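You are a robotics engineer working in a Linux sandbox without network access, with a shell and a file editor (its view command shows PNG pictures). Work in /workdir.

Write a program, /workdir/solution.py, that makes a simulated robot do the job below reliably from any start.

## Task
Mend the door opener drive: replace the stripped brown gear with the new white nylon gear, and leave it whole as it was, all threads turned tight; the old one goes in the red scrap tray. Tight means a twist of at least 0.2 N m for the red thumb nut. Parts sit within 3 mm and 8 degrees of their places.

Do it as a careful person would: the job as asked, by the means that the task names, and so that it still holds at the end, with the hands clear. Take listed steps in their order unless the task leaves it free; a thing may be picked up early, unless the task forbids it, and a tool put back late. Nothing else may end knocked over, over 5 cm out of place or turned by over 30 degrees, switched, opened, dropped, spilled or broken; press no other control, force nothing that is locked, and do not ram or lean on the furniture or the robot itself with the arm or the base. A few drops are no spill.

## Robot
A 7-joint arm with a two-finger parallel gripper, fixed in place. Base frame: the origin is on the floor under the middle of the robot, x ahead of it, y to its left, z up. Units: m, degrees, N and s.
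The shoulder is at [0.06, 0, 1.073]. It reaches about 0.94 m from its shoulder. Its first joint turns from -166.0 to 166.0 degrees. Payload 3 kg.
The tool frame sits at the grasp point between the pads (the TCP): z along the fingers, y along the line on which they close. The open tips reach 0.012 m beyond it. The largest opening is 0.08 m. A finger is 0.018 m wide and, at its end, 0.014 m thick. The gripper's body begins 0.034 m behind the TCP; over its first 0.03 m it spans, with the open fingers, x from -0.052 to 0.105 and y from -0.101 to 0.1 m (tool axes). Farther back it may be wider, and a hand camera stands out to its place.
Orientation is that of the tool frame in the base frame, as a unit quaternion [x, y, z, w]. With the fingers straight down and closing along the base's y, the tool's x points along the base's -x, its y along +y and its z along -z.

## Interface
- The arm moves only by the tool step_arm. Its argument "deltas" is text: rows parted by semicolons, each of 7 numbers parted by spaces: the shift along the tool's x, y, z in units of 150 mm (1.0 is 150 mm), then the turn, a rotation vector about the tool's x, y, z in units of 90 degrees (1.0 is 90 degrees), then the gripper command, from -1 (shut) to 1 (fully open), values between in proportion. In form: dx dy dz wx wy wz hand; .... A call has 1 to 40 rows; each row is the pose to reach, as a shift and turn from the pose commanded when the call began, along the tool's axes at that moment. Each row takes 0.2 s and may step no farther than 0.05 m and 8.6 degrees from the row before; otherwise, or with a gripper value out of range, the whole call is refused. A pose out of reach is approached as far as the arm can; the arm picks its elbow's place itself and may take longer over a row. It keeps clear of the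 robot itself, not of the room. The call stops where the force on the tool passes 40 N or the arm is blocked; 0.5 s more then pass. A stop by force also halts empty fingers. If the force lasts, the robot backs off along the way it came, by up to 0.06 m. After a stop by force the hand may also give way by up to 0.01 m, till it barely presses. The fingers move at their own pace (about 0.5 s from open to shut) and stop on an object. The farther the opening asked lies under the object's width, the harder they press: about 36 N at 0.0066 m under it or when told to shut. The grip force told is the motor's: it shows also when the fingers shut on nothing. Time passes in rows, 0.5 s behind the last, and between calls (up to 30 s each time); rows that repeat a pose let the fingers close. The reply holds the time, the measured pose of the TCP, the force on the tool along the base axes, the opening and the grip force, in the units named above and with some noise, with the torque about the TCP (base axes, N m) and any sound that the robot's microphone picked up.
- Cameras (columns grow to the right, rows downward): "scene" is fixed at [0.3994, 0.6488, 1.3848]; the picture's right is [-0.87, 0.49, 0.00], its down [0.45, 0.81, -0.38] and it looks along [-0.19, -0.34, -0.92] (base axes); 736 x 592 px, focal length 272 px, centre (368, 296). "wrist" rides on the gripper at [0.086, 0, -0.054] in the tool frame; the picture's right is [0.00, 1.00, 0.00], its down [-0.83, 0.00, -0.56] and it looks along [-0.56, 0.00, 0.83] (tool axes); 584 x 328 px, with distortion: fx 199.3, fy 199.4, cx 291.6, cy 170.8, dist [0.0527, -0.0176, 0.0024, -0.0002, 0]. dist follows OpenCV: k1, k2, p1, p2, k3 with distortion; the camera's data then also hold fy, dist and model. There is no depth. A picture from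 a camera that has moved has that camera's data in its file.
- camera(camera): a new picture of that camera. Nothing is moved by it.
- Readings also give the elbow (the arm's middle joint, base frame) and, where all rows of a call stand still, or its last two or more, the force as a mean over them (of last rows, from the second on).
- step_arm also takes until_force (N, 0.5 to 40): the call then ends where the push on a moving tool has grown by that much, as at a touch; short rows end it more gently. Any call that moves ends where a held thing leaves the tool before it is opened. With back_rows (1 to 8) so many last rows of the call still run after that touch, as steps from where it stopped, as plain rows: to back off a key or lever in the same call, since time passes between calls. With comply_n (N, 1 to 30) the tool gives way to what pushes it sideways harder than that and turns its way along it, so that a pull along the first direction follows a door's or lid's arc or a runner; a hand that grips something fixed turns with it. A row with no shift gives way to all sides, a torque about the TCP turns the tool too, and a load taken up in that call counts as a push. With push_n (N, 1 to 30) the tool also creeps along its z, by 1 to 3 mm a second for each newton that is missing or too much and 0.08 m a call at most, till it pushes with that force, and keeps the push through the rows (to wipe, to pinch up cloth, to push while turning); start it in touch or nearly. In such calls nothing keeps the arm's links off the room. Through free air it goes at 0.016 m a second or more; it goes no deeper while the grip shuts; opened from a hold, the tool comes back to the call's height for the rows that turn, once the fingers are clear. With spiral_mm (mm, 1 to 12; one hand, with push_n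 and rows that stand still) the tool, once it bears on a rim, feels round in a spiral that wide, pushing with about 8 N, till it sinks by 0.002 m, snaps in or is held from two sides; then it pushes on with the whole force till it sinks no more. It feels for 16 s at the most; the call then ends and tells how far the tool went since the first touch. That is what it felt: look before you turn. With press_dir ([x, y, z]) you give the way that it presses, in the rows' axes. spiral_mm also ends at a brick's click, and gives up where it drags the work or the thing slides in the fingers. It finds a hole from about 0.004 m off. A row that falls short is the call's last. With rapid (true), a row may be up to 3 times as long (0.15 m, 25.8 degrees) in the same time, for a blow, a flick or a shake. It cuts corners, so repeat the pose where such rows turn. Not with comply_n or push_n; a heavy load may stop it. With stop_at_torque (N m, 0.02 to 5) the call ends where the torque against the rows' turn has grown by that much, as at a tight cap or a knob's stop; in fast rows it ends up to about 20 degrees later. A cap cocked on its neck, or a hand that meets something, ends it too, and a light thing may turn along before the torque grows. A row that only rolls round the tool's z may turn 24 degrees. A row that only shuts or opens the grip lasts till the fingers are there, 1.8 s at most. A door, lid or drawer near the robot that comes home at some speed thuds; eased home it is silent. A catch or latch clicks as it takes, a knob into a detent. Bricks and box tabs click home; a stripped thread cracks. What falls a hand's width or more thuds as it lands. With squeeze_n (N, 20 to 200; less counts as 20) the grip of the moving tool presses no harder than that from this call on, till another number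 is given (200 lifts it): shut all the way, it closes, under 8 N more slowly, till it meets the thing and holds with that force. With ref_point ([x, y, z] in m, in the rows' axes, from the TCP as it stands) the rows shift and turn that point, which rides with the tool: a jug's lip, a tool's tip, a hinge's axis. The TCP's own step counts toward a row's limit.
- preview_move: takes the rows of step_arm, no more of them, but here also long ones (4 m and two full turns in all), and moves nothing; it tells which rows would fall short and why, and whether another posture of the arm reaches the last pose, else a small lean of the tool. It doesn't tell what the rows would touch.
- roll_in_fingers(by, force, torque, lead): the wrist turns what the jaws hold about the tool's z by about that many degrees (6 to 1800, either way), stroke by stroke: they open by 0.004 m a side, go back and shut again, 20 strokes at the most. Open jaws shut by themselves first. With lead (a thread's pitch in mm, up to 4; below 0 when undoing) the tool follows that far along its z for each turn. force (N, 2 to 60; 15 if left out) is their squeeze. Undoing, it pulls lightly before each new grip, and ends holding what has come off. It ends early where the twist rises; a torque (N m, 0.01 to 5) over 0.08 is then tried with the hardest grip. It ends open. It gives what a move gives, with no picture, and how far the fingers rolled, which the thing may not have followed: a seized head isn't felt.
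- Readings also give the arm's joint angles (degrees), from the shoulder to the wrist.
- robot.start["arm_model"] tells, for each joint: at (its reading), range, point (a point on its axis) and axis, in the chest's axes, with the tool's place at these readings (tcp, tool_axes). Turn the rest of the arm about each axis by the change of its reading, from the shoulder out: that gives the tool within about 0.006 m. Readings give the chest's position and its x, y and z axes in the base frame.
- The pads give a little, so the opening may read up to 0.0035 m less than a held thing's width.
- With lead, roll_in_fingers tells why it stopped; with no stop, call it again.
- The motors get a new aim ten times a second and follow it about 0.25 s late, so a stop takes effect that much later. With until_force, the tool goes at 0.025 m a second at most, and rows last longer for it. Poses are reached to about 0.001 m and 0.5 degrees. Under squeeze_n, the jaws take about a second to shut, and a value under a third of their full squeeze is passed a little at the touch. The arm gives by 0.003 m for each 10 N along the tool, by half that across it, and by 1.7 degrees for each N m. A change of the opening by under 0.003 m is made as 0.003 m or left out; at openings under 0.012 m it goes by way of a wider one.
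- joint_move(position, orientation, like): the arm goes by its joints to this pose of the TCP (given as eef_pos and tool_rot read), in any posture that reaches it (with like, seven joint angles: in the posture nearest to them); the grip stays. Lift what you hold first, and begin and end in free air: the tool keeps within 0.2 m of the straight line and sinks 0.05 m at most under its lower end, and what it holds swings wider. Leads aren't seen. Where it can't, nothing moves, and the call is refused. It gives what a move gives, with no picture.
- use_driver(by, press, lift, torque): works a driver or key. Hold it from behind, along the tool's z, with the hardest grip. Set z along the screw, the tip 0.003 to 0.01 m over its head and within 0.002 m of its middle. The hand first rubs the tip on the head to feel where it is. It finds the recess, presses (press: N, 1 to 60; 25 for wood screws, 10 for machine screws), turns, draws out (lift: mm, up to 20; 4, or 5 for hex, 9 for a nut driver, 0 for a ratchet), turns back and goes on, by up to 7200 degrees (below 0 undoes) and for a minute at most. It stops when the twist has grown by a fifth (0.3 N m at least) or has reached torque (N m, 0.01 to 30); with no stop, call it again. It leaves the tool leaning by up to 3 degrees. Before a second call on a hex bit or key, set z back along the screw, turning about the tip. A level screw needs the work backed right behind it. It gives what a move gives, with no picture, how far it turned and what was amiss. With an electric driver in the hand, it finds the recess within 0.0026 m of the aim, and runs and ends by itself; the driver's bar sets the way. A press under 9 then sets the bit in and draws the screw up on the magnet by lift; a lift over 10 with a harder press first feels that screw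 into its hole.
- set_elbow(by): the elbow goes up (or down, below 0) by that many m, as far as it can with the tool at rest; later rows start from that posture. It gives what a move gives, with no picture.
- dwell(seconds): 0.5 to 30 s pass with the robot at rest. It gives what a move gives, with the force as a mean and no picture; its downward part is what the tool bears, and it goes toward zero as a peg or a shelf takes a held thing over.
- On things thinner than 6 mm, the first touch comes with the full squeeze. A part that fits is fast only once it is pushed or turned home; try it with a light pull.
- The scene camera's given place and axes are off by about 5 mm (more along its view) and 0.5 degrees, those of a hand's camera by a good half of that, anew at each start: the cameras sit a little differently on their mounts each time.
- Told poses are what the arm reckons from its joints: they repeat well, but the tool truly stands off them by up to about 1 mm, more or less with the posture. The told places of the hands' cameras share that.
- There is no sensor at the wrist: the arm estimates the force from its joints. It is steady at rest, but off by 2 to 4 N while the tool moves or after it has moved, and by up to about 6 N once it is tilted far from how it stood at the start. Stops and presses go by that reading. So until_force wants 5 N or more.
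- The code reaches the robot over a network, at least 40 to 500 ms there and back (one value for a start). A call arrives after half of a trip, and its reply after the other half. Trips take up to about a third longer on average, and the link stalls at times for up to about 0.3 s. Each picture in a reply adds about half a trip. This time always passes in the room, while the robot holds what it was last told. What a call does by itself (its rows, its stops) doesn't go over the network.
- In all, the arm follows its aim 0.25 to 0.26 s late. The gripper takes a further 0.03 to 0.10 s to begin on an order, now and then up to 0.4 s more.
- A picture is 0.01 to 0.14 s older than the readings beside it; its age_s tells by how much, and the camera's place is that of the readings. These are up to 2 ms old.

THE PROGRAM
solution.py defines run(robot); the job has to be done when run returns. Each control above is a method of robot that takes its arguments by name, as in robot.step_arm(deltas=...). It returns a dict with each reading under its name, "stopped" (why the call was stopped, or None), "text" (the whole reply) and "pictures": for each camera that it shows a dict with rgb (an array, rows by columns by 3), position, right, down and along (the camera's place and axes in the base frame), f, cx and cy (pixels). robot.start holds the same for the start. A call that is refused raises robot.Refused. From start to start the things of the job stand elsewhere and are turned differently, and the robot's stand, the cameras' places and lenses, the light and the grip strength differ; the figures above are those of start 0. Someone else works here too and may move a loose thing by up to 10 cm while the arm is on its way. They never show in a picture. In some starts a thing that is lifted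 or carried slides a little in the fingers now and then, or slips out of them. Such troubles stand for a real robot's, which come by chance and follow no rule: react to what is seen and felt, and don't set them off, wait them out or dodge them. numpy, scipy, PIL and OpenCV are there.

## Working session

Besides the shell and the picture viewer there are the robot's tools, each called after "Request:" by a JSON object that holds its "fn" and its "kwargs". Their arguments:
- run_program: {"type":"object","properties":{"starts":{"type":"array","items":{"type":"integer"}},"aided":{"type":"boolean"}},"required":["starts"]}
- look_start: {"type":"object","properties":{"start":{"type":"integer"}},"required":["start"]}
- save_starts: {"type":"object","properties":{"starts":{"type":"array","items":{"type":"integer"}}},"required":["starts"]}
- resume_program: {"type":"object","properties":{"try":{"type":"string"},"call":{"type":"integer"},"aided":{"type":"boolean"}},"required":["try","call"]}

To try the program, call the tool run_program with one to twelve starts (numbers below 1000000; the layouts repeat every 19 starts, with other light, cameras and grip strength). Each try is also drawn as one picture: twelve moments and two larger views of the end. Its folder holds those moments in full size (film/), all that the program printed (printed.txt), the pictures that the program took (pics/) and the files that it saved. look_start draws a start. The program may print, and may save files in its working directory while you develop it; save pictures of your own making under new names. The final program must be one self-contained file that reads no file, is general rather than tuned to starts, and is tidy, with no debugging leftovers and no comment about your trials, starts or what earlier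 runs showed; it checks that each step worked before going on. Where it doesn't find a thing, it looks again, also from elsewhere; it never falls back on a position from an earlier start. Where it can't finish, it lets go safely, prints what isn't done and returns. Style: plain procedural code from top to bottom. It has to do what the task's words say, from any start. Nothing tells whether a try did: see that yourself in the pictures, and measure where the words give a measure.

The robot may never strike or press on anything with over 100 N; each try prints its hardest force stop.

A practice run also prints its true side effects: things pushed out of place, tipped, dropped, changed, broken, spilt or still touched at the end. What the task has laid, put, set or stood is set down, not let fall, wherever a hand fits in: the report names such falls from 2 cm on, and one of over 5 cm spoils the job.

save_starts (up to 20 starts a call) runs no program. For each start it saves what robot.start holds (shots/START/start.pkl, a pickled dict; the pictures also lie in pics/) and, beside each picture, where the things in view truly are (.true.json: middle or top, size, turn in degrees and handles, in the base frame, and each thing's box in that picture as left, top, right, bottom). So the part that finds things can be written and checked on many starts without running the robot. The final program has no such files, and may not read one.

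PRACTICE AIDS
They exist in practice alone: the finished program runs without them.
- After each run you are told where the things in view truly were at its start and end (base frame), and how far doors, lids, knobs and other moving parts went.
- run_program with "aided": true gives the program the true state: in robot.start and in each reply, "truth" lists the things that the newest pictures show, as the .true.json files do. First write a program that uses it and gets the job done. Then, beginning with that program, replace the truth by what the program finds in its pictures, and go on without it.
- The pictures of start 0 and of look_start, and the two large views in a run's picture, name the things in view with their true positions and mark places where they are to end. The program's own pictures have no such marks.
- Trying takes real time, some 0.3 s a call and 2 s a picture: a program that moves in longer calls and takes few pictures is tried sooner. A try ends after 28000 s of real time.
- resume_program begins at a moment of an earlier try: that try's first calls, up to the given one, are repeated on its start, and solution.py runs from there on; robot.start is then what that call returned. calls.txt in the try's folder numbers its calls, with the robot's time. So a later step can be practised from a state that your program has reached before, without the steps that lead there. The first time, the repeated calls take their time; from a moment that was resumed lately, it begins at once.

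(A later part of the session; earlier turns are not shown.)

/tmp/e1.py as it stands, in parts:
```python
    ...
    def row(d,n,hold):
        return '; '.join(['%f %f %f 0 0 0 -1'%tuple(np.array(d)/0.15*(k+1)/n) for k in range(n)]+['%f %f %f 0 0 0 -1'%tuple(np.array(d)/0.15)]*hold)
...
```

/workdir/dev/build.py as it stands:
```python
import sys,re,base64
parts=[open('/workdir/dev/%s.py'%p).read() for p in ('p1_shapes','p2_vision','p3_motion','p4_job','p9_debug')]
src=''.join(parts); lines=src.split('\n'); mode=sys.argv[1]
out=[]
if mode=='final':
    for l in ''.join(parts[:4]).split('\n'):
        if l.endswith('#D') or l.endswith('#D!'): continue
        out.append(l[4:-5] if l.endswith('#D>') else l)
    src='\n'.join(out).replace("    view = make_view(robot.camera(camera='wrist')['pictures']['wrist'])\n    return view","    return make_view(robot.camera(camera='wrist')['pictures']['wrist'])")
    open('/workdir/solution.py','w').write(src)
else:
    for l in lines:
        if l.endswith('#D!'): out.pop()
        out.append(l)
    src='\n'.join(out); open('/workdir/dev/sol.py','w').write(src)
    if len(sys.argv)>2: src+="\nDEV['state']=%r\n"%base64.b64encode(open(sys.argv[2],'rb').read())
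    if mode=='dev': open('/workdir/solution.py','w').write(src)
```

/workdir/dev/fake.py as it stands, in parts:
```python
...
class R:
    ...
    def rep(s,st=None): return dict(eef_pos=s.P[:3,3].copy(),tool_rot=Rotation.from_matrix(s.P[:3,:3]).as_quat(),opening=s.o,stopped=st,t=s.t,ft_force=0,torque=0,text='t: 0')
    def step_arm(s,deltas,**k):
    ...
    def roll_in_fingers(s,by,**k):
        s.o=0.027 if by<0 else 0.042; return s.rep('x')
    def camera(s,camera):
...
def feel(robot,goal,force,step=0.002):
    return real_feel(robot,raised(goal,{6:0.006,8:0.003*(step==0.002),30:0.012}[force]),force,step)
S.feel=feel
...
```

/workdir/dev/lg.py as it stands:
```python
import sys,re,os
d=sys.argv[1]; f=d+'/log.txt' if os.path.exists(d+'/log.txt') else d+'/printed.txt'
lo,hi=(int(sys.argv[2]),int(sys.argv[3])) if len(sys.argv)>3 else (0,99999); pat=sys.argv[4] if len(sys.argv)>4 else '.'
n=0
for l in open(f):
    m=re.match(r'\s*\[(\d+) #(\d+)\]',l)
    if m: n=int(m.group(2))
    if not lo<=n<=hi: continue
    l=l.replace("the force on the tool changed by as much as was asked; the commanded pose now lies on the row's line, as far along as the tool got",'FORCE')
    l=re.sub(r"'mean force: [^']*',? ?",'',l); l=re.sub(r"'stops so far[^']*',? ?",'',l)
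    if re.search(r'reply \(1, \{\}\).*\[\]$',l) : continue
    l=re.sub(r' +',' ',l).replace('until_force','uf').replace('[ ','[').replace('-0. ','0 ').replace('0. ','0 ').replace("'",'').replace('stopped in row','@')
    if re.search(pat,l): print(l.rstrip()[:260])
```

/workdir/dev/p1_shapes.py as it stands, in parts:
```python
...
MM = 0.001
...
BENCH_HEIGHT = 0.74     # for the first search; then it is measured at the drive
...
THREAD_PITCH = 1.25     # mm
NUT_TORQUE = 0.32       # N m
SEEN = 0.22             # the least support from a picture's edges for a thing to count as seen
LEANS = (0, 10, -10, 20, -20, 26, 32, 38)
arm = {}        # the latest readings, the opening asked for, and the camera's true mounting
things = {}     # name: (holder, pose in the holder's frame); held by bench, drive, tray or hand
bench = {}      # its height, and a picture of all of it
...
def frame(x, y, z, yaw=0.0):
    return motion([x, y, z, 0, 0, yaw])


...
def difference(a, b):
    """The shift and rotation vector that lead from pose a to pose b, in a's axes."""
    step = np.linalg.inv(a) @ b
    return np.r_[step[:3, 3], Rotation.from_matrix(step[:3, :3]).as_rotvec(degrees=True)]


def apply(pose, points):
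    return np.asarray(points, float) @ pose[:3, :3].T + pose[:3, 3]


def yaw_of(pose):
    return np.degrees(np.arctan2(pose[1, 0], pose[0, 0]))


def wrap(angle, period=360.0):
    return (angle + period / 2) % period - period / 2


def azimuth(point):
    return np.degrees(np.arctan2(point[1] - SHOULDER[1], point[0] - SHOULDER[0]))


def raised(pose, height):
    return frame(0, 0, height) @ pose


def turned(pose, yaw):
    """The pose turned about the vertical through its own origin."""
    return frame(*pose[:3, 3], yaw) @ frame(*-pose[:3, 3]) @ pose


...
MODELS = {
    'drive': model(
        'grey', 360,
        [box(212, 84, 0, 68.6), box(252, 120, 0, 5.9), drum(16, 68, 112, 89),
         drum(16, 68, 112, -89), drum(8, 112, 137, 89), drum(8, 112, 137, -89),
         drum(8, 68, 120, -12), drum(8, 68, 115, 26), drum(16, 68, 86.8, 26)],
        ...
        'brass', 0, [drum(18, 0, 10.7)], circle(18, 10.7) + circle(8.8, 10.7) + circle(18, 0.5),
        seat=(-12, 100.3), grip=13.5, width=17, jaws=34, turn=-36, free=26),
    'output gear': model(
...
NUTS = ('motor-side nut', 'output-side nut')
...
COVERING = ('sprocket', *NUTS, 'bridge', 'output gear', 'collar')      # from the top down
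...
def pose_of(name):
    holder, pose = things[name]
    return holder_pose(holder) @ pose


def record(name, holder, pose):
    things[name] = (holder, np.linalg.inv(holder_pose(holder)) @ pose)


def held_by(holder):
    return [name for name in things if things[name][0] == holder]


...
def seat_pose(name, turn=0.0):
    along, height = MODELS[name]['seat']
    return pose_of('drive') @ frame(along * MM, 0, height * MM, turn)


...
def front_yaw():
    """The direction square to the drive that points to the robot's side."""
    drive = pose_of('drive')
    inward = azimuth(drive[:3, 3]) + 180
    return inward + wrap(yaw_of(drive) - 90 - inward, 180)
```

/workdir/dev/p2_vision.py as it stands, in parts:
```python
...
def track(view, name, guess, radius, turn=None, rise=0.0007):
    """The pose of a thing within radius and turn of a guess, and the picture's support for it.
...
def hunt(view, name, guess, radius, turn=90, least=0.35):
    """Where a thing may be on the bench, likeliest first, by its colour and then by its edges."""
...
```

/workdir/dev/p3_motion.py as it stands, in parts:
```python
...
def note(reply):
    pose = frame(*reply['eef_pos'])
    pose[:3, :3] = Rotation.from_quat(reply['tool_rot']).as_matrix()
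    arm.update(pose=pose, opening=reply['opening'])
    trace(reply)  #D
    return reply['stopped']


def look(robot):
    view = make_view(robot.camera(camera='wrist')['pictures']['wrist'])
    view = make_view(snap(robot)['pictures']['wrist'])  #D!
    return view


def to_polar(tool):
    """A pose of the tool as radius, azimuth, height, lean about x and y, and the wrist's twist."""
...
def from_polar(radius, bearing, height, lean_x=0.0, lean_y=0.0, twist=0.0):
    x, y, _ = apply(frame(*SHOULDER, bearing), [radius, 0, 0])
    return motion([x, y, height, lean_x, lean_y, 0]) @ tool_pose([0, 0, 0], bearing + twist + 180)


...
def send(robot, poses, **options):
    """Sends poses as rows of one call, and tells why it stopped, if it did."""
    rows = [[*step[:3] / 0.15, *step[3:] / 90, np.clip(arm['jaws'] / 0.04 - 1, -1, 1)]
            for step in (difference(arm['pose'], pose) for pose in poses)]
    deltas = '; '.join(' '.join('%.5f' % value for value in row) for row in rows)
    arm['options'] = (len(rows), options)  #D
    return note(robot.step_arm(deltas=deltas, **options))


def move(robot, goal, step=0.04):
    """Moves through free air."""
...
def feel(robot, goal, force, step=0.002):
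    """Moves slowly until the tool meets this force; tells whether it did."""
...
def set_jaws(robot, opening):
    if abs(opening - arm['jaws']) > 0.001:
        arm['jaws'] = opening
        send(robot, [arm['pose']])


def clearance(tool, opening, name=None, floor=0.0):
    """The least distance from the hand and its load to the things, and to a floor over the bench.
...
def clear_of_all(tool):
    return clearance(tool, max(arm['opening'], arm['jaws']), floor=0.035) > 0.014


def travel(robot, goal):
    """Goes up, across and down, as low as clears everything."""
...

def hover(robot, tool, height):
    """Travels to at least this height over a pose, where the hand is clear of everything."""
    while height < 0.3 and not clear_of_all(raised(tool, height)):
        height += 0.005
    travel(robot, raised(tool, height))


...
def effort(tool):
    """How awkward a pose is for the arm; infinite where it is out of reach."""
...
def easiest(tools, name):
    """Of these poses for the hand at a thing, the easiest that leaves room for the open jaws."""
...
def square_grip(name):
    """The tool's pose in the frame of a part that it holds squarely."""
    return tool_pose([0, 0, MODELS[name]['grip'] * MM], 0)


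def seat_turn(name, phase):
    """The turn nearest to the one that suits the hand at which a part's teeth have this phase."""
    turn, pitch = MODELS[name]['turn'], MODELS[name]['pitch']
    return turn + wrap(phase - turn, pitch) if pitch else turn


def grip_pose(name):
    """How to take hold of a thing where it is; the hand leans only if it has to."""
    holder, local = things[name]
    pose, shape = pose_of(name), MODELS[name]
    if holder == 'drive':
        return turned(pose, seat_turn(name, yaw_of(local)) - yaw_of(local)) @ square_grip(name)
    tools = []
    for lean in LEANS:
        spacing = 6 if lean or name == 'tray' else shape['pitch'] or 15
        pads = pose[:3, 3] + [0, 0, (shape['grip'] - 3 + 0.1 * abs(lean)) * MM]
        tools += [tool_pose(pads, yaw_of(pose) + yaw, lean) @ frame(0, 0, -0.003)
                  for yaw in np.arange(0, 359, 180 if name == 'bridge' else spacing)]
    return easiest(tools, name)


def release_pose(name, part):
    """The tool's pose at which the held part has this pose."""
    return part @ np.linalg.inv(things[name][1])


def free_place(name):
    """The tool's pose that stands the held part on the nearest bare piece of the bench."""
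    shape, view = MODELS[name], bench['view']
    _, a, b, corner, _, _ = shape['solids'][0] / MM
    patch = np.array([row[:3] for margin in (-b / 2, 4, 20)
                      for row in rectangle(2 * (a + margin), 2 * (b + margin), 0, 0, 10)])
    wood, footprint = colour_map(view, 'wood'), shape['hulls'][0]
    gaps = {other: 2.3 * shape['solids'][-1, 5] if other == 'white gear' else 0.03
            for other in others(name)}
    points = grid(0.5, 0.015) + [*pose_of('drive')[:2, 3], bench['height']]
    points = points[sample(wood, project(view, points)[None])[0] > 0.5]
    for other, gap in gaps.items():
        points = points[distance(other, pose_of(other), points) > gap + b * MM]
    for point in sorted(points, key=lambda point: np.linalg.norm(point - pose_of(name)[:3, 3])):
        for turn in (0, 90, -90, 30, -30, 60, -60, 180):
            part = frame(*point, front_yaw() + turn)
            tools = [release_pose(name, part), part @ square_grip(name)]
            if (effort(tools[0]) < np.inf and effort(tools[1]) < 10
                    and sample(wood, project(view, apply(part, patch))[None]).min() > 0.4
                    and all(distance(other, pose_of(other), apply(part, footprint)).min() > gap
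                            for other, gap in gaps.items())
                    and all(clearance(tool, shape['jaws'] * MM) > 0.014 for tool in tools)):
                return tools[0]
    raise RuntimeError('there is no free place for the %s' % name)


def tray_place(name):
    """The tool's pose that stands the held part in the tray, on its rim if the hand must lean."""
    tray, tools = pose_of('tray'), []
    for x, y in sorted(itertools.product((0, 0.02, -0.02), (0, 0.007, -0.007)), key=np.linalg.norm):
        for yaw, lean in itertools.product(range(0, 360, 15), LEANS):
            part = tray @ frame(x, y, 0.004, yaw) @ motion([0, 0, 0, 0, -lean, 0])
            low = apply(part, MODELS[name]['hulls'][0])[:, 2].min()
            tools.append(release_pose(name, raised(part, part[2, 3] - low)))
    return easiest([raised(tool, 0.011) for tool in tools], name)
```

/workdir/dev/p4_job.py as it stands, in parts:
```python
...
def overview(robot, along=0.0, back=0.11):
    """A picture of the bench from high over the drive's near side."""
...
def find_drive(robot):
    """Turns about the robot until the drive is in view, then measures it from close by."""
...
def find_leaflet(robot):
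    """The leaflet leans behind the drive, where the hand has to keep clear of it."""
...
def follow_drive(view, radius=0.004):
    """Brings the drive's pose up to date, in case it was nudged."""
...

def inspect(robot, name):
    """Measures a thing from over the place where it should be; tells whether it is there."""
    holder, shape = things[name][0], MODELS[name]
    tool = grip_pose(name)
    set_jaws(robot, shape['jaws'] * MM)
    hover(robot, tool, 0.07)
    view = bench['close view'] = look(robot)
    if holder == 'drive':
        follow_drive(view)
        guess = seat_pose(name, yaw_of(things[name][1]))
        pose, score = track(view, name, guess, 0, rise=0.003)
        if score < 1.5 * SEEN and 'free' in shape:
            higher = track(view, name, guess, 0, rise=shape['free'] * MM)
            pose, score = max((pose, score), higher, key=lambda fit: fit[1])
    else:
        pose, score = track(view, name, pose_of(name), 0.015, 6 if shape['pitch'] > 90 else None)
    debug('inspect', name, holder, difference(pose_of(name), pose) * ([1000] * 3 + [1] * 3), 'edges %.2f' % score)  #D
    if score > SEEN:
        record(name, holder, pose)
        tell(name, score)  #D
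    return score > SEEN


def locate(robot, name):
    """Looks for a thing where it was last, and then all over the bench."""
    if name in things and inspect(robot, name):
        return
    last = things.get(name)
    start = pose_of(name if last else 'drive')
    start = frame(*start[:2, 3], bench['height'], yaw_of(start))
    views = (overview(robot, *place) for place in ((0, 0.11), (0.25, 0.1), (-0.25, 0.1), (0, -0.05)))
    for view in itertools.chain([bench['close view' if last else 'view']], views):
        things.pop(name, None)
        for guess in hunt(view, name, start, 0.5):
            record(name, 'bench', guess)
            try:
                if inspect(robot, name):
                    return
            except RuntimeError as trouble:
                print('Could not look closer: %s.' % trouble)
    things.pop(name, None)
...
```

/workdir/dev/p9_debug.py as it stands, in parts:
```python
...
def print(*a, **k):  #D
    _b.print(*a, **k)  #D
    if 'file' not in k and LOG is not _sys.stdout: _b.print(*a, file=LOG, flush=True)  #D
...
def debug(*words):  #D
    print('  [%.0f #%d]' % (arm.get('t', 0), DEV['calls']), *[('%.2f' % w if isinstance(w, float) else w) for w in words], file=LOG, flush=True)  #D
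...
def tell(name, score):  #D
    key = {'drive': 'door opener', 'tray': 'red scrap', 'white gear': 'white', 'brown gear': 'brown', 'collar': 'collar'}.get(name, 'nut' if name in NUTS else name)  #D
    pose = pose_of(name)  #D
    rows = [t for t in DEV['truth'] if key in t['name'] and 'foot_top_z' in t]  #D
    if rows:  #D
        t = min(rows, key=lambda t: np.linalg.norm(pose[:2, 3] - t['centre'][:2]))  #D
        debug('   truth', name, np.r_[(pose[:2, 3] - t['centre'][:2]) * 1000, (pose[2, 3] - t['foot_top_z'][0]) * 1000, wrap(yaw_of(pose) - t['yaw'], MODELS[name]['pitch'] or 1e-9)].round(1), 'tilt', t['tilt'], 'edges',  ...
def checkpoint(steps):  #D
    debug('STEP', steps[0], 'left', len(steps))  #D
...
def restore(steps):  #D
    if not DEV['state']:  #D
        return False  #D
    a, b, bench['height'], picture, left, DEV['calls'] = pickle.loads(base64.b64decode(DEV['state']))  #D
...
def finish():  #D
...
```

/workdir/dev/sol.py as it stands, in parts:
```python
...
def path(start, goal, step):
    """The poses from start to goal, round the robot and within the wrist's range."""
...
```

```bash
cd /workdir && mkdir -p dev/old && cp dev/p*.py dev/old/ && python3 - <<'EOF'
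import re
def sub(f,a,b,n=1):
    s=open(f).read(); assert a in s,(f,a); open(f,'w').write(s.replace(a,b,n))
f='dev/p1_shapes.py'
sub(f,"seat=(-12, 100.3), grip=13.5","seat=(-12, 100.3), grip=14.2")
f='dev/p3_motion.py'
sub(f,"""    return note(robot.step_arm(deltas=deltas, **options))
""","""    stopped = note(robot.step_arm(deltas=deltas, **options))
    for name in held_by('hand'):
        if abs(arm['opening'] - arm['width']) > 0.003:
            raise RuntimeError('the %s slipped' % name)
    return stopped
""")
sub(f,"""    tools = []
    for lean in LEANS:
        spacing""","""    as_before = pose @ square_grip(name)
    if (name in COVERING and effort(as_before) < 15
            and clearance(as_before, shape['jaws'] * MM, name) > 0.01):
        return as_before
    tools = []
    for lean in LEANS:
        spacing""")
sub(f,"""    for point in sorted(points, key""","""    for point in bench['blocked']:
        points = points[np.linalg.norm(points - point, axis=1) > 0.1]
    for point in sorted(points, key""")
s=open('dev/p4_job.py').read()
a=s.index('def inspect(')
s=s[:a]+'''def inspect(robot, name):
    """Measures a thing from over the place where it should be; tells whether it is there."""
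    holder, shape = things[name][0], MODELS[name]
    try:
        tool = grip_pose(name)
    except RuntimeError:
        return False
    set_jaws(robot, shape['jaws'] * MM)
    hover(robot, tool, 0.07)
    view = look(robot)
    if holder == 'drive':
        follow_drive(view)
        guess = seat_pose(name, yaw_of(things[name][1]))
        pose, score = track(view, name, guess, 0, rise=0.003)
        if score < 1.5 * SEEN and 'free' in shape:
            higher = track(view, name, guess, 0, rise=shape['free'] * MM)
            pose, score = max((pose, score), higher, key=lambda fit: fit[1])
    else:
        pose, score = track(view, name, pose_of(name), 0.015, 6 if shape['pitch'] > 90 else None)
    debug('inspect', name, holder, difference(pose_of(name), pose) * ([1000] * 3 + [1] * 3), 'edges %.2f' % score)  #D
    if score > SEEN:
        record(name, holder, pose)
        tell(name, score)  #D
    return score > SEEN


def locate(robot, name):
    """Looks for a thing where it was last, and then all over the bench."""
    if name in things and inspect(robot, name):
        return
    last = things.get(name)
    start = pose_of(name if last else 'drive')
    start = frame(*start[:2, 3], bench['height'], yaw_of(start))
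    views = (overview(robot, *place) for place in ((0, 0.11), (0.25, 0.1), (-0.25, 0.1), (0, -0.05)))
    for view in itertools.chain([look(robot) if last else bench['view']], views):
        things.pop(name, None)
        for guess in hunt(view, name, start, 0.5):
            record(name, 'bench', guess)
            if inspect(robot, name):
                return
    things.pop(name, None)
    if last:
        things[name] = last
    raise RuntimeError('the %s was not found' % name)


# Handling parts

def gripped(name):
    return abs(arm['opening'] - MODELS[name]['width'] * MM) < 0.003


def take_hold(name):
    """Notes a part as held, midway between the jaws and with the yaw nearest to the tool's."""
    pose, pitch = pose_of(name), MODELS[name]['pitch']
    twist = to_polar(arm['pose'])[[1, 5]].sum() + 180 - yaw_of(pose)
    record(name, 'hand', turned(pose, twist - (wrap(twist, pitch) if pitch else 0)))
    things[name][1][1, 3] = 0.0
    arm.update(jaws=0.0, width=arm['opening'])


def see_in_hand(view, name):
    """The held part's pose in the tool's frame, as a picture shows it."""
    guess = view['tool'] @ things[name][1]
    pose, score = track(view, name, guess, 0.004, min(MODELS[name]['pitch'] / 2, 6), 0.0)
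    debug('in hand', name, difference(guess, pose) * ([1000] * 3 + [1] * 3), 'edges %.2f' % score)  #D
    if score < SEEN:
        raise RuntimeError('the %s sits askew in the fingers' % name)
    return np.linalg.inv(view['tool']) @ pose


def height_over(tool):
    return arm['pose'][2, 3] - tool[2, 3]


def unscrew(robot, name, tool):
    for _ in range(8):
        note(robot.roll_in_fingers(by=-1800, force=30, lead=-THREAD_PITCH))
        if gripped(name):
            return record(name, 'drive', arm['pose'] @ np.linalg.inv(square_grip(name)))
        move(robot, raised(tool, height_over(tool)))
    raise RuntimeError('the %s does not come off' % name)


def tighten(robot, name, tool):
    record(name, 'drive', pose_of(name))
    arm['jaws'] = MODELS[name]['jaws'] * MM
    for _ in range(8):
        stopped = note(robot.roll_in_fingers(by=1800, force=30, torque=NUT_TORQUE,
                                             lead=THREAD_PITCH))
        move(robot, raised(tool, height_over(tool)))
        if stopped and 'rose to the torque' in stopped:
            return arm['tight'].add(name)
    raise RuntimeError('the %s does not get tight' % name)


def grasp(robot, name):
    """Takes hold of a part that has just been located."""
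    shape, tool = MODELS[name], grip_pose(name)
    hover(robot, tool, 0.07)
    move(robot, raised(tool, shape['solids'][-1, 5] - shape['grip'] * MM + 0.034), 0.015)
    if feel(robot, tool, 8, 0.004) and height_over(tool) > 0.002:
        raise RuntimeError('the fingers met something over the %s' % name)
    if name in NUTS and things[name][0] == 'drive':
        arm['tight'].discard(name)
        unscrew(robot, name, tool)
    else:
        set_jaws(robot, 0.0)
    if not gripped(name):
        raise RuntimeError('the fingers missed the %s' % name)
    take_hold(name)


def let_go(robot, name, holder, pose):
    record(name, holder, pose)
    set_jaws(robot, MODELS[name]['jaws'] * MM)
    move(robot, raised(arm['pose'], 0.04), 0.02)


def set_down(robot, name, holder):
    """Stands the held part on the bench or in the tray."""
    tool = free_place(name) if holder == 'bench' else tray_place(name)
    hover(robot, tool, 0.03)
    if holder == 'tray':
        pose, score = track(look(robot), 'tray', pose_of('tray'), 0.01)
        debug('tray', difference(pose_of('tray'), pose) * ([1000] * 3 + [1] * 3), 'edges %.2f' % score)  #D
        if score < 0.35:
            raise RuntimeError('the tray is not where it was')
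    touched = feel(robot, raised(tool, 0.014), 8, 0.003) or feel(robot, raised(tool, -0.02), 6, 0.001)
    debug('set down', name, touched, 'high by', height_over(tool) * 1000)  #D
    if not touched or height_over(tool) > 0.013:
        bench['blocked'].append(tool[:3, 3])
        raise RuntimeError('the %s finds no stand here' % name)
    part, floor = pose_of(name), bench['height'] + TRAY_FLOOR * (holder == 'tray')
    let_go(robot, name, holder, frame(*part[:2, 3], floor, yaw_of(part)))


def slide_on(robot, name, tool):
    """Lowers the held part onto its pins, rocking or circling it where it hangs."""
    if name == 'bridge':
        # Under a push the arm gives outward, which would wedge the bridge on its four pins
        feel(robot, from_polar(*to_polar(tool) - [0.001, 0, 0.007, 0, 0, 0]), 20)
    else:
        feel(robot, raised(tool, -0.004), 8)
    rest = NUT_TRAVEL * (name in NUTS)
    for _ in range(6):
        height = height_over(tool) - rest
        debug('slide on', name, 'high by', height * 1000, 'off', (arm['pose'] - tool)[:2, 3] * 1000)  #D
        if height < 0.0015:
            return
        feel(robot, raised(arm['pose'], -height - 0.007), 10 if name in NUTS else 18)
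        if height_over(tool) - rest < height - 0.001:
            continue
        if height < 0.004:
            return
        if 'gear' in name and height < 0.016:
            rocking = np.linspace(11, 0, 31) * np.sin(np.linspace(0, 4 * np.pi, 31))
            send(robot, [turned(arm['pose'], angle) for angle in rocking], push_n=5)
        else:
            send(robot, [arm['pose']] * 5, push_n=8, spiral_mm=3)
    raise RuntimeError('the %s does not go down to its seat' % name)


def fit(robot, name, first_sight):
    """Puts the held part on its seat in the drive, in mesh with the gear before it."""
    free = MODELS[name]['free'] * MM
    driver = {'white gear': 'pinion', 'output gear': 'white gear'}.get(name)
    turn = seat_turn(name, wrap(-wrap(yaw_of(things[driver][1]), 36) / 2, 18) if driver else 0.0)
    aside = apply(frame(0, 0, 0, front_yaw()), [0.05 * (name == 'bridge'), 0, 0])
    hover(robot, frame(*aside) @ release_pose(name, seat_pose(name, turn)), free)
    view = look(robot)
    follow_drive(view)
    sight = see_in_hand(view, name)
    if np.linalg.norm((sight - first_sight)[:3, 3]) > 0.0008:
        raise RuntimeError('the %s slid in the fingers' % name)
    record(name, 'hand', turned(pose_of(name), difference(things[name][1], sight)[5]))

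    tool = release_pose(name, seat_pose(name, turn))
    hover(robot, tool, free + 0.008)
    move(robot, raised(tool, free), 0.003)
    slide_on(robot, name, tool)
    if name == 'sprocket':
        feel(robot, raised(arm['pose'], -0.015), 30)
        debug('pressed, high by', height_over(tool) * 1000)  #D
    if name in NUTS:
        tighten(robot, name, tool)
    let_go(robot, name, 'drive', seat_pose(name, turn))


def carry(robot, name, holder):
    """Takes a part that has just been located to the bench, the tray or its seat in the drive."""
    lift = MODELS[name]['free'] * MM if things[name][0] == 'drive' else 0.015
    grasp(robot, name)
    first_sight = see_in_hand(look(robot), name) if holder == 'drive' else None
    move(robot, raised(arm['pose'], lift), 0.005)
    if holder != 'drive':
        set_down(robot, name, holder)
    elif arm['pose'][2, 2] < -0.999:
        fit(robot, name, first_sight)
    else:
        set_down(robot, name, 'bench')      # nearer, where the hand need not lean


def recover(robot):
    """After a mishap: lifts the hand, and stands on the bench whatever it still holds."""
    for name in held_by('hand'):
        part = pose_of(name)
        if arm['opening'] > 0.005:
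            record(name, 'hand', raised(part, -0.015 * (arm['opening'] < arm['width'] - 0.003)))
            arm['width'] = arm['opening']
        elif np.linalg.norm((part - seat_pose(name))[:2, 3]) < 0.004:
            record(name, 'drive', seat_pose(name))
        else:
            record(name, 'bench', frame(*part[:2, 3], bench['height'], yaw_of(part)))
    if not held_by('hand') and arm['jaws'] < 0.03:
        set_jaws(robot, max(arm['opening'] + 0.012, 0.034))
    move(robot, raised(arm['pose'], lift_to_clear(arm['pose'], 0.0)), 0.005)
    for name in held_by('hand'):
        set_down(robot, name, 'bench')


def in_place(name, holder):
    if things[name][0] != holder:
        return False
    if holder != 'drive':
        return True
    height = (pose_of(name) - seat_pose(name))[2, 3]
    return height < 0.002 and (name not in NUTS or name in arm['tight'])


def bring(robot, name, holder):
    """Moves a part to the bench, the tray or the drive, until a look shows that it is there."""
    mishap = False
    for _ in range(8):
        try:
            if mishap:
                recover(robot)
                mishap = False
            if holder == 'tray':
                locate(robot, 'tray')
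            locate(robot, name)
            if in_place(name, holder):
                return
            carry(robot, name, holder)
        except (RuntimeError, robot.Refused) as trouble:
            print('Trying again: %s.' % trouble)
            debug('mishap', trouble)  #D
            mishap = True
    raise RuntimeError('the %s could not be brought to the %s' % (name, holder))


def withdraw(robot):
    """Puts down what the hand still holds, and takes the hand clear of the work."""
    for _ in range(3):
        try:
            recover(robot)
            return travel(robot, from_polar(0.45, azimuth(arm['pose'][:3, 3]), 1.1))
        except (RuntimeError, robot.Refused) as trouble:
            print('The hand is not clear yet: %s.' % trouble)


def run(robot):
    things.clear()
    bench.update(height=BENCH_HEIGHT, blocked=[])
    arm.update(mount=np.eye(4), jaws=0.08, tight=set())
    note(robot.start)
    steps = ([(name, 'bench') for name in COVERING] + [('brown gear', 'tray')]
             + [(name, 'drive') for name in ('white gear', *reversed(COVERING))])
    try:
        if not restore(steps):  #D
            find_drive(robot)  #D>
            find_leaflet(robot)  #D>
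            locate(robot, 'tray')  #D>
            locate(robot, 'white gear')  #D>
        while steps:
            checkpoint(steps)  #D
            if steps[0][0] == 'white gear':
                inspect(robot, 'pinion')
            bring(robot, *steps[0])
            steps.pop(0)
        print('The drive is mended and the old gear is in the scrap tray.')
    except (RuntimeError, robot.Refused) as trouble:
        print('Stopped: %s.' % trouble)
        print('Not done: %s.' % ', '.join('%s to the %s' % step for step in steps))
    withdraw(robot)
    finish()  #D
'''
open('dev/p4_job.py','w').write(s)
f='dev/p3_motion.py'
sub(f,'''def hover(robot, tool, height):
    """Travels to at least this height over a pose, where the hand is clear of everything."""
    while height < 0.3 and not clear_of_all(raised(tool, height)):
        height += 0.005
    travel(robot, raised(tool, height))
''','''def lift_to_clear(tool, height):
    """The least height over a pose, from this one up, at which the hand is clear of everything."""
    while height < 0.3 and not clear_of_all(raised(tool, height)):
        height += 0.005
    return height


def hover(robot, tool, height):
    travel(robot, raised(tool, lift_to_clear(tool, height)))
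''')
sub(f,"frame(x, y, 0.004, yaw)","frame(x, y, TRAY_FLOOR, yaw)")
sub(f,"return easiest([raised(tool, 0.011) for tool in tools], name)","return raised(easiest([raised(tool, 0.011) for tool in tools], name), -0.011)")
f='dev/p1_shapes.py'
sub(f,"NUT_TORQUE = 0.32 ","NUT_TRAVEL = 0.0075     # from the thread's start down to the bridge\nNUT_TORQUE = 0.32 ")
sub(f,"SEEN = 0.22 ","TRAY_FLOOR = 0.004\nSEEN = 0.22 ")
f='dev/fake.py'
sub(f,"return real_feel(robot,raised(goal,{6:0.006,8:0.003*(step==0.002),30:0.012}[force]),force,step)","real_feel(robot,raised(goal,{6:0.02,8:0.004*(step==0.002),30:0.015,20:0.007}[force]),force,step); return force==6")
sub(f,"s.rep('x')","s.rep('rose to the torque')")
EOF
tail -c 200 dev/p3_motion.py | od -c | tail -3; python3 dev/build.py dev && python3 dev/fake.py 1 13 2>&1 | cut -c1-300 | tail
```

```text
0000260       t   o   o   l   s   ]   ,       n   a   m   e   )   ,    
0000300   -   0   .   0   1   1   )  \n
0000310
The drive is mended and the old gear is in the scrap tray.
1 t 366 calls 217 cpu 4 sprocket(29,-117,-89) motor-si(-97,-114,-90) output-s(180,-13,0) bridge(-3,-190,0) output g(114,-118,-89) collar(-150,-103,-150) brown ge(-227,19,-30)
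The drive is mended and the old gear is in the scrap tray.
13 t 398 calls 238 cpu 5 sprocket(32,-112,-89) motor-si(-75,-111,-89) output-s(174,-9,0) bridge(3,-183,0) output g(170,-96,-60) collar(-142,-103,-120) brown ge(-274,26,-57)
```

```bash
cd /workdir && cat > dev/ed.py <<'EOF'
def sub(f,a,b,n=1):
    f='/workdir/dev/'+{1:'p1_shapes',2:'p2_vision',3:'p3_motion',4:'p4_job',9:'p9_debug'}.get(f,f)+'.py'
    s=open(f).read(); assert a in s,(f,a); open(f,'w').write(s.replace(a,b,n))
EOF
python3 - <<'EOF'
import sys; sys.path.insert(0,'/workdir/dev')
from ed import sub
sub(1,'''"""Points round the bottom and the top of a solid."""''','''"""Points round the bottom and the top of a solid, and the middle of its bottom."""''')
sub(1,"return np.array(rows)[:, :3] + [x * MM, 0, 0]","return np.array([row[:3] for row in rows] + [[0, 0, low * MM]]) + [x * MM, 0, 0]")
EOF
python3 dev/build.py dev && python3 dev/fake.py 3 2>&1 | cut -c1-300 | tail -3
```

```text
The drive is mended and the old gear is in the scrap tray.
3 t 371 calls 218 cpu 4 sprocket(50,-113,-89) motor-si(-178,-63,179) output-s(177,-32,0) bridge(0,-171,-29) output g(-156,-141,-90) collar(113,-120,-60) brown ge(-249,31,-56)
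```

Request:
{"fn": "run_program", "kwargs": {"starts": [1,3,4,13], "aided": true}}

```text
start 1: the program ran to its end; ended at 1072 s after 290 calls; force stops 1, the hardest at 42 N; side effects: none; picture: runs/017_start1/film.png
truly, at the start (base frame, m): white nylon gear middle [0.787, 0.256, 0.754], turned -5.0 degrees; output gear middle [0.599, 0.374, 0.854], turned -44.0 degrees; gear bridge middle [0.58, 0.392, 0.858], turned -44.0 degrees; red thumb nut middle [0.515, 0.453, 0.873], turned -44.0 degrees; red thumb nut middle [0.644, 0.33, 0.873], turned -44.0 degrees; drive sprocket middle [0.599, 0.374, 0.879], turned -44.0 degrees; stripped brown gear middle [0.571, 0.4, 0.826], turned -44.0 degrees; scrap tray top [0.444, 0.55, 0.744], turned -45.0 degrees
truly, at the end (base frame, m): white nylon gear middle [0.571, 0.399, 0.826], turned 64.0 degrees; output gear middle [0.598, 0.373, 0.854], turned -43.0 degrees; gear bridge middle [0.579, 0.392, 0.858], turned -44.0 degrees; red thumb nut middle [0.515, 0.453, 0.873], turned -158.0 degrees; red thumb nut middle [0.644, 0.33, 0.873], turned 155.0 degrees; drive sprocket middle [0.598, 0.373, 0.879], turned -40.0 degrees; stripped brown gear middle [0.432, 0.566, 0.758], turned -39.0 degrees; scrap tray top [0.444, 0.55, 0.744], turned -45.0 degrees; motor pinion middle [0.543, 0.426, 0.819], turned to 0.0 degrees (shut 0.0, open 360.0); door opener drive middle [0.579, 0.391, 0.809], turned -44.0 degrees
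truly, parts that move: motor pinion turns from 0 (shut) to 360 (open) degrees: 0 at the start, 0 to 0 on the way, 0 at the end
The drive is mended and the old gear is in the scrap tray.

start 3: the program ran to its end; ended at 1208 s after 318 calls; force stops 0; side effects: none; picture: runs/017_start3/film.png
truly, at the start (base frame, m): white nylon gear middle [0.762, 0.305, 0.754], turned -123.0 degrees; output gear middle [0.601, 0.535, 0.854], turned -38.0 degrees; gear bridge middle [0.581, 0.551, 0.858], turned -38.0 degrees; red thumb nut middle [0.511, 0.606, 0.873], turned -38.0 degrees; red thumb nut middle [0.651, 0.496, 0.873], turned -38.0 degrees; drive sprocket middle [0.602, 0.534, 0.879], turned -38.0 degrees; stripped brown gear middle [0.572, 0.558, 0.826], turned -38.0 degrees; scrap tray top [0.404, 0.729, 0.744], turned -19.0 degrees
truly, at the end (base frame, m): white nylon gear middle [0.571, 0.558, 0.826], turned -74.0 degrees; output gear middle [0.601, 0.534, 0.854], turned -38.0 degrees; gear bridge middle [0.581, 0.55, 0.858], turned -39.0 degrees; red thumb nut middle [0.511, 0.605, 0.873], turned 171.0 degrees; red thumb nut middle [0.65, 0.495, 0.873], turned 152.0 degrees; drive sprocket middle [0.601, 0.533, 0.879], turned -37.0 degrees; stripped brown gear middle [0.406, 0.729, 0.758], turned -59.0 degrees; scrap tray top [0.404, 0.729, 0.744], turned -19.0 degrees; motor pinion middle [0.541, 0.581, 0.819], turned to 0.0 degrees (shut 0.0, open 360.0); door opener drive middle [0.58, 0.55, 0.809], turned -38.0 degrees
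truly, parts that move: motor pinion turns from 0 (shut) to 360 (open) degrees: 0 at the start, 0 to 0 on the way, 0 at the end
The drive is mended and the old gear is in the scrap tray.

start 4: the program ran to its end; ended at 267 s after 86 calls; force stops 0; side effects: opener nut0 is still touched; picture: runs/017_start4/film.png
truly, at the start (base frame, m): white nylon gear middle [0.558, 0.069, 0.754], turned -125.0 degrees; output gear middle [0.616, 0.279, 0.854], turned -57.0 degrees; gear bridge middle [0.601, 0.3, 0.858], turned -57.0 degrees; red thumb nut middle [0.553, 0.375, 0.873], turned -57.0 degrees; red thumb nut middle [0.65, 0.226, 0.873], turned -57.0 degrees; drive sprocket middle [0.616, 0.278, 0.879], turned -57.0 degrees; stripped brown gear middle [0.595, 0.31, 0.826], turned -57.0 degrees; scrap tray top [0.381, 0.503, 0.744], turned -95.0 degrees; red scrap tray middle [0.381, 0.503, 0.755], turned -95.0 degrees; motor pinion middle [0.574, 0.342, 0.819], turned to 0.0 degrees (shut 0.0, open 360.0)
truly, at the end (base frame, m): white nylon gear middle [0.558, 0.069, 0.754], turned -125.0 degrees; output gear middle [0.615, 0.279, 0.854], turned -57.0 degrees; gear bridge middle [0.601, 0.3, 0.858], turned -57.0 degrees; red thumb nut middle [0.535, 0.366, 0.906], turned -26.0 degrees; red thumb nut middle [0.65, 0.226, 0.873], turned -57.0 degrees; drive sprocket middle [0.527, 0.21, 0.749], turned -48.0 degrees; stripped brown gear middle [0.595, 0.31, 0.826], turned -57.0 degrees; scrap tray top [0.381, 0.503, 0.744], turned -95.0 degrees; door opener drive middle [0.601, 0.3, 0.809], turned -57.0 degrees; red scrap tray middle [0.381, 0.503, 0.755], turned -95.0 degrees; leaflet middle [0.861, 0.504, 0.873], turned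 -51.0 degrees
truly, parts that move: motor pinion turns from 0 (shut) to 360 (open) degrees: 0 at the start, 0 to 0 on the way, 0 at the end
Trying again: the arm did not reach its aim.
Trying again: the arm did not reach its aim.
Trying again: the arm did not reach its aim.
Trying again: the arm did not reach its aim.
Trying again: the arm did not reach its aim.
Trying again: the arm did not reach its aim.
Trying again: the arm did not reach its aim.
Trying again: the arm did not reach its aim.
Stopped: the motor-side nut could not be brought to the bench.
Not done: motor-side nut to the bench, output-side nut to the bench, bridge to the bench, output gear to the bench, collar to the bench, brown gear to the tray, white gear to the drive, collar to the drive, output gear to the drive, bridge to the drive, output-side nut to the drive, motor-side nut to the drive, sprocket to the drive.
The hand is not clear yet: the arm did not reach its aim.
The hand is not clear yet: the arm did not reach its aim.
The hand is not clear yet: the arm did not reach its aim.

start 13: the program ran to its end; ended at 1110 s after 310 calls; force stops 1, the hardest at 42 N; side effects: none; picture: runs/017_start13/film.png
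truly, at the start (base frame, m): white nylon gear middle [0.906, 0.138, 0.754], turned -31.0 degrees; output gear middle [0.667, 0.292, 0.854], turned -56.0 degrees; gear bridge middle [0.652, 0.313, 0.858], turned -56.0 degrees; red thumb nut middle [0.602, 0.387, 0.873], turned -56.0 degrees; red thumb nut middle [0.702, 0.24, 0.873], turned -56.0 degrees; drive sprocket middle [0.667, 0.291, 0.879], turned -56.0 degrees; stripped brown gear middle [0.645, 0.323, 0.826], turned -56.0 degrees; scrap tray top [0.515, 0.551, 0.744], turned -54.0 degrees; motor pinion middle [0.624, 0.354, 0.819], turned to 0.0 degrees (shut 0.0, open 360.0); door opener drive middle [0.652, 0.313, 0.809], turned -56.0 degrees
truly, at the end (base frame, m): white nylon gear middle [0.645, 0.323, 0.826], turned -19.0 degrees; output gear middle [0.667, 0.291, 0.854], turned -55.0 degrees; gear bridge middle [0.652, 0.313, 0.858], turned -56.0 degrees; red thumb nut middle [0.602, 0.386, 0.873], turned -170.0 degrees; red thumb nut middle [0.702, 0.239, 0.873], turned 144.0 degrees; drive sprocket middle [0.667, 0.291, 0.879], turned -48.0 degrees; stripped brown gear middle [0.522, 0.555, 0.758], turned -78.0 degrees; scrap tray top [0.515, 0.551, 0.744], turned -54.0 degrees; motor pinion middle [0.624, 0.354, 0.819], turned to 0.0 degrees (shut 0.0, open 360.0); door opener drive middle [0.652, 0.313, 0.809], turned -56.0 degrees
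truly, parts that move: motor pinion turns from 0 (shut) to 360 (open) degrees: 0 at the start, 0 to 0 on the way, 0 at the end
The drive is mended and the old gear is in the scrap tray.
```

```bash
cd /workdir; python3 dev/lg.py runs/017_start4 28 50; sed -n 36,48p runs/017_start4/calls.txt | cut -c1-200
```

```text
 [47 #32] inspect sprocket bench [0.62 0.26 0.3 0 0 0.27] edges 0.53
 [47 #32] truth sprocket [-0.2 -1. -0.6 -0.4] tilt 0 edges 0.53
 [47 #32] STEP (motor-side nut, bench) left 13
 [50 #35] drive moved [0.55 0.1 0.04 0 0 0.07] edges 0.76
 [50 #35] inspect motor-side nut drive [-0.03 -0.01 -0.31 0 0 0 ] edges 0.79
 [50 #35] truth motor-side nut [0.4 -0.9 -1.2 0 ] tilt 0 edges 0.79
 [55 #37] reply (11, {uf: 8}) z 877.4 F [0.5, 0.1, 0.6] T [0.1, 0.08, 0.13] open 43.0 []
 [120 #38] reply None z 880.1 F [0.8, 1.1, -0.1] T [-0.08, 0.21, 0.04] open 42.0 [fingers rolled: -950.0, strokes: 6]
 [122 #39] reply (19, {}) z 880.4 F [-0.4, 0.4, -0.2] T [0.03, 0.0, 0.06] open 42.0 [out of reach, approached as far as the arm can: row 4 (row 4: joint 7 at its end (1 is at the shoulder); short by 0.0 m and 5.0 degrees)]
 [195 #40] reply None z 884.2 F [-1.2, -0.3, -0.9] T [-0.06, 0.05, -0.15] open 41.9 [fingers rolled: -880.0, strokes: 6]
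 [197 #41] reply (18, {}) z 883.8 F [0.8, 0.4, -0.4] T [0.04, 0.15, 0.11] open 41.9 [out of reach, approached as far as the arm can: row 4 (row 4: joint 7 at its end (1 is at the shoulder); short by 0.002 m and 10.0 degrees)]
 [227 #42] reply None z 889.5 F [-1.2, 0.6, -1.3] T [-0.03, 0.0, 0.01] open 26.7 [fingers rolled: -340.0, strokes: 3, stopped: it has come off its thread and is still held]
 [231 #44] reply (18, {}) z 904.4 F [-0.4, 1.0, 0.1] T [-0.1, 0.09, 0.05] open 26.6 [out of reach, approached as far as the arm can: row 4 (row 4: joint 7 at its end (1 is at the shoulder); short by 0.007 m and 8.0 degrees)]
 [232 #45] reply (15, {}) z 904.3 F [-0.5, 0.1, 0.1] T [-0.02, 0.03, 0.05] open 26.6 [out of reach, approached as far as the arm can: row 1 (row 1: joint 7 at its end (1 is at the shoulder); short by 0.007 m and 7.0 degrees)]
 [233 #46] reply (15, {}) z 904.3 F [-0.4, 0.4, 0.2] T [-0.04, 0.05, 0.05] open 26.6 [out of reach, approached as far as the arm can: row 1 (row 1: joint 7 at its end (1 is at the shoulder); short by 0.007 m and 7.0 degrees)]
Trying again: the arm did not reach its aim.
 [233 #46] mishap the arm did not reach its aim
 [235 #48] reply (15, {}) z 909.4 F [0.2, 0.4, -1.1] T [0.0, 0.21, -0.15] open 26.6 [out of reach, approached as far as the arm can: row 1 (row 1: joint 7 at its end (1 is at the shoulder); short by 0.007 m and 7.0 degrees)]
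 [236 #49] reply (15, {}) z 909.4 F [0.2, 0.3, -1.2] T [0.01, 0.22, -0.15] open 26.6 [out of reach, approached as far as the arm can: row 1 (row 1: joint 7 at its end (1 is at the shoulder); short by 0.007 m and 7.0 degrees)]
 [236 #50] reply (15, {}) z 909.4 F [0.2, 0.4, -1.1] T [0.0, 0.22, -0.15] open 26.6 [out of reach, approached as far as the arm can: row 1 (row 1: joint 7 at its end (1 is at the shoulder); short by 0.007 m and 7.0 degrees)]
Trying again: the arm did not reach its aim.
 [236 #50] mishap the arm did not reach its aim
36 52.2 s step_arm
37 55.0 s step_arm
38 120.0 s roll_in_fingers
39 121.6 s step_arm
40 195.2 s roll_in_fingers
41 196.7 s step_arm
42 227.4 s roll_in_fingers
43 229.2 s step_arm
44 231.1 s step_arm
45 231.9 s step_arm
46 232.6 s step_arm
47 233.8 s step_arm
48 234.7 s step_arm
```

```bash
cd /workdir && for s in 1 3 13; do echo == $s; python3 dev/lg.py runs/017_start$s 0 999 "slide on|pressed|in hand|mishap|40 N|snap|inspect sprocket" | cut -c1-150; done
```

```text
== 1
 [19 #14] inspect sprocket drive [0.02 -0.01 -0.27 0 0 -0.07] edges 0.48
 [43 #28] inspect sprocket bench [0.3 0.11 0.25 0 0 1.48] edges 0.50
 [588 #157] in hand white gear [-1.74 -0.02 0 0 0 -0.14] edges 0.73
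 [595 #162] in hand white gear [-1.71 -0.05 0 0 0 -0.1 ] edges 0.58
 [604 #164] slide on white gear high by -0.60 off [0.08 0.45]
 [619 #176] in hand collar [-2.22 0.03 0 0 0 0 ] edges 0.66
 [626 #180] in hand collar [-2.24 0.02 0 0 0 0 ] edges 0.72
 [632 #182] slide on collar high by -0.47 off [-0.07 -0.23]
 [646 #193] in hand output gear [-1.25 0.11 0 0 0 0.03] edges 0.59
 [652 #197] in hand output gear [-1.24 0.15 0 0 0 -0.04] edges 0.54
 [660 #199] slide on output gear high by 0.01 off [-0.08 0.24]
 [672 #210] in hand bridge [-1.18 0.02 0 0 0 -0.01] edges 0.91
 [677 #214] in hand bridge [-1.22 0.01 -0.01 0 0 -0.01] edges 0.84
 [686 #218] slide on bridge high by 0.06 off [0.12 -0.6 ]
 [701 #231] in hand output-side nut [-1.33 -0.12 0 0 0 0 ] edges 0.74
 [708 #235] in hand output-side nut [-1.54 -0.11 0 0 0 0 ] edges 0.82
 [712 #237] slide on output-side nut high by -0.22 off [0.03 -0.25]
 [875 #252] in hand motor-side nut [-1.75 0.09 0 0 0 0 ] edges 0.75
 [880 #256] in hand motor-side nut [-1.78 0.07 0 0 0 0 ] edges 0.80
 [884 #258] slide on motor-side nut high by 0.46 off [-0.07 -0.55]
 [1043 #270] inspect sprocket bench [-0.07 -0.11 0.23 0 0 -3.14] edges 0.50
 [1049 #275] in hand sprocket [-1.28 -0.06 0 0 0 2.8 ] edges 0.66
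 [1054 #279] in hand sprocket [-1.11 -0.02 0 0 -0.01 2.02] edges 0.60
 [1060 #282] slide on sprocket high by 1.98 off [0.12 0.36]
 [1064 #284] reply (9, {uf: 30}) z 887.4 F [-1.0, -1.1, 4.7] T [-0.23, 0.28, -0.02] open 22.8 [heard: snap, @ 9: the force on the tool passed its limi
 [1064 #284] pressed, high by -0.12
 [1069 #288] inspect sprocket drive [0.01 0 -0.67 0 0 1.63] edges 0.50
== 3
 [34 #19] inspect sprocket drive [0 -0.01 -0.54 0 0 0.76] edges 0.44
 [60 #33] inspect sprocket bench [0.79 -0.12 0.38 0 0 -0.39] edges 0.51
 [646 #166] in hand white gear [-0.7 0.13 0 0 0 -0.15] edges 0.75
 [655 #171] in hand white gear [-0.69 0.08 0 0 0 -0.12] edges 0.49
 [664 #173] slide on white gear high by -0.34 off [0.27 0.17]
 [680 #185] in hand collar [-0.97 0.5 0 0 0 0 ] edges 0.73
 [687 #189] in hand collar [-1.05 0.09 0 0 0 0 ] edges 0.70
 [694 #191] slide on collar high by -0.47 off [0.45 -0.05]
 [704 #199] in hand collar [2.9 0.27 0 0 0 0 ] edges 0.54
 [708 #202] in hand collar [2.58 0.02 0 0 0 0 ] edges 0.61
 [714 #205] slide on collar high by 20.90 off [0.48 0.02]
 [718 #206] slide on collar high by 2.20 off [0.18 -0.08]
 [735 #218] in hand output gear [-0.47 -0.02 0 0 0 -0.31] edges 0.63
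 [743 #222] in hand output gear [-0.46 -0.05 0 0 0 -0.23] edges 0.57
 [750 #224] slide on output gear high by 0.01 off [0.38 -0.12]
 [767 #236] in hand bridge [0.75 0.08 0 0 0 -0.03] edges 0.88
 [773 #240] in hand bridge [0.85 0.08 0 0 0 0.03] edges 0.79
 [783 #244] slide on bridge high by 1.27 off [-0.05 -0.2 ]
 [802 #257] in hand output-side nut [-0.4 -0.03 0 0 0 0 ] edges 0.81
 [810 #261] in hand output-side nut [-0.39 -0.04 0 0 0 0 ] edges 0.75
 [815 #263] slide on output-side nut high by 0.19 off [0.14 0.2 ]
 [990 #279] in hand motor-side nut [-0.39 0.03 0 0 0 0 ] edges 0.81
 [998 #283] in hand motor-side nut [0.07 -0.09 0 0 0 0 ] edges 0.73
 [1003 #285] slide on motor-side nut high by 0.17 off [-0.3 0.35]
 [1171 #297] inspect sprocket bench [-0.02 0.07 0.12 0 0 1.46] edges 0.49
 [1179 #302] in hand sprocket [0.18 -0.04 0 0 0 -0.41] edges 0.63
 [1185 #306] in hand sprocket [0.19 -0.04 0 0 0 -1.07] edges 0.51
 [1192 #309] slide on sprocket high by 1.99 off [-0.31 0.17]
 [1197 #311] reply (9, {uf: 30}) z 889.5 F [-8.8, -7.5, 32.1] T [-0.34, 0.01, -0.12] open 23.0 [heard: snap]
 [1197 #311] pressed, high by 0.09
 [1203 #316] inspect sprocket drive [0.01 0.01 -0.7 0 0 2.32] edges 0.45
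== 13
 [25 #16] inspect sprocket drive [-0.01 0 -0.73 0 0 -0.46] edges 0.44
 [48 #30] inspect sprocket bench [0.9 0.4 0.34 0 0 -0.41] edges 0.51
 [587 #161] in hand white gear [-0.2 0.12 0 0 0 0.05] edges 0.71
 [614 #175] in hand white gear [0.24 -0.05 0 0 0 -0.34] edges 0.66
 [621 #180] in hand white gear [0.32 -0.08 0 0 0 -0.57] edges 0.51
 [630 #182] slide on white gear high by 0.07 off [0.43 0.13]
 [644 #194] in hand collar [0.26 -0.21 0 0 0 0 ] edges 0.62
 [651 #198] in hand collar [0.1 -0.03 0 0 0 0 ] edges 0.75
 [656 #200] slide on collar high by -0.51 off [0.26 0.13]
 [671 #212] in hand output gear [0.08 0.02 0 0 0 -0.09] edges 0.63
 [678 #216] in hand output gear [0.05 -0.05 0 0 0 0.05] edges 0.55
 [682 #218] slide on output gear high by 26.92 off [0.31 0.19]
 [686 #219] slide on output gear high by 0.02 off [0.51 -0.11]
 [701 #231] in hand bridge [0.12 0.04 0 0 0 -0.02] edges 0.89
 [706 #235] in hand bridge [0.17 0.04 0 0 0 -0.01] edges 0.81
 [715 #239] slide on bridge high by 0.38 off [-0.22 -0.43]
 [732 #252] in hand output-side nut [-0.09 0.05 0 0 0 0 ] edges 0.79
 [739 #256] in hand output-side nut [0.01 -0.05 0 0 0 0 ] edges 0.77
 [744 #258] slide on output-side nut high by 0.11 off [-0.32 0.26]
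 [909 #273] in hand motor-side nut [0.22 0.04 0 0 0 0 ] edges 0.75
 [914 #277] in hand motor-side nut [0.3 0.03 0 0 0 0 ] edges 0.82
 [918 #279] slide on motor-side nut high by 0.12 off [-0.55 -0.07]
 [1082 #291] inspect sprocket bench [-0.4 -0.05 0.14 0 0 -0.86] edges 0.48
 [1088 #295] in hand sprocket [0.64 0.05 0 0 0 2.59] edges 0.54
 [1092 #299] in hand sprocket [0.73 0.01 0 -0.01 0 -4.43] edges 0.53
 [1098 #302] slide on sprocket high by 1.98 off [-0.03 0.16]
 [1102 #304] reply (9, {uf: 30}) z 888.2 F [-6.0, 0.1, 7.3] T [-0.15, -0.23, -0.1] open 22.7 [heard: snap, @ 9: the force on the tool passed its limit
 [1102 #304] pressed, high by 0.48
 [1106 #308] inspect sprocket drive [0 0.04 -0.43 0 0 8.57] edges 0.42
```

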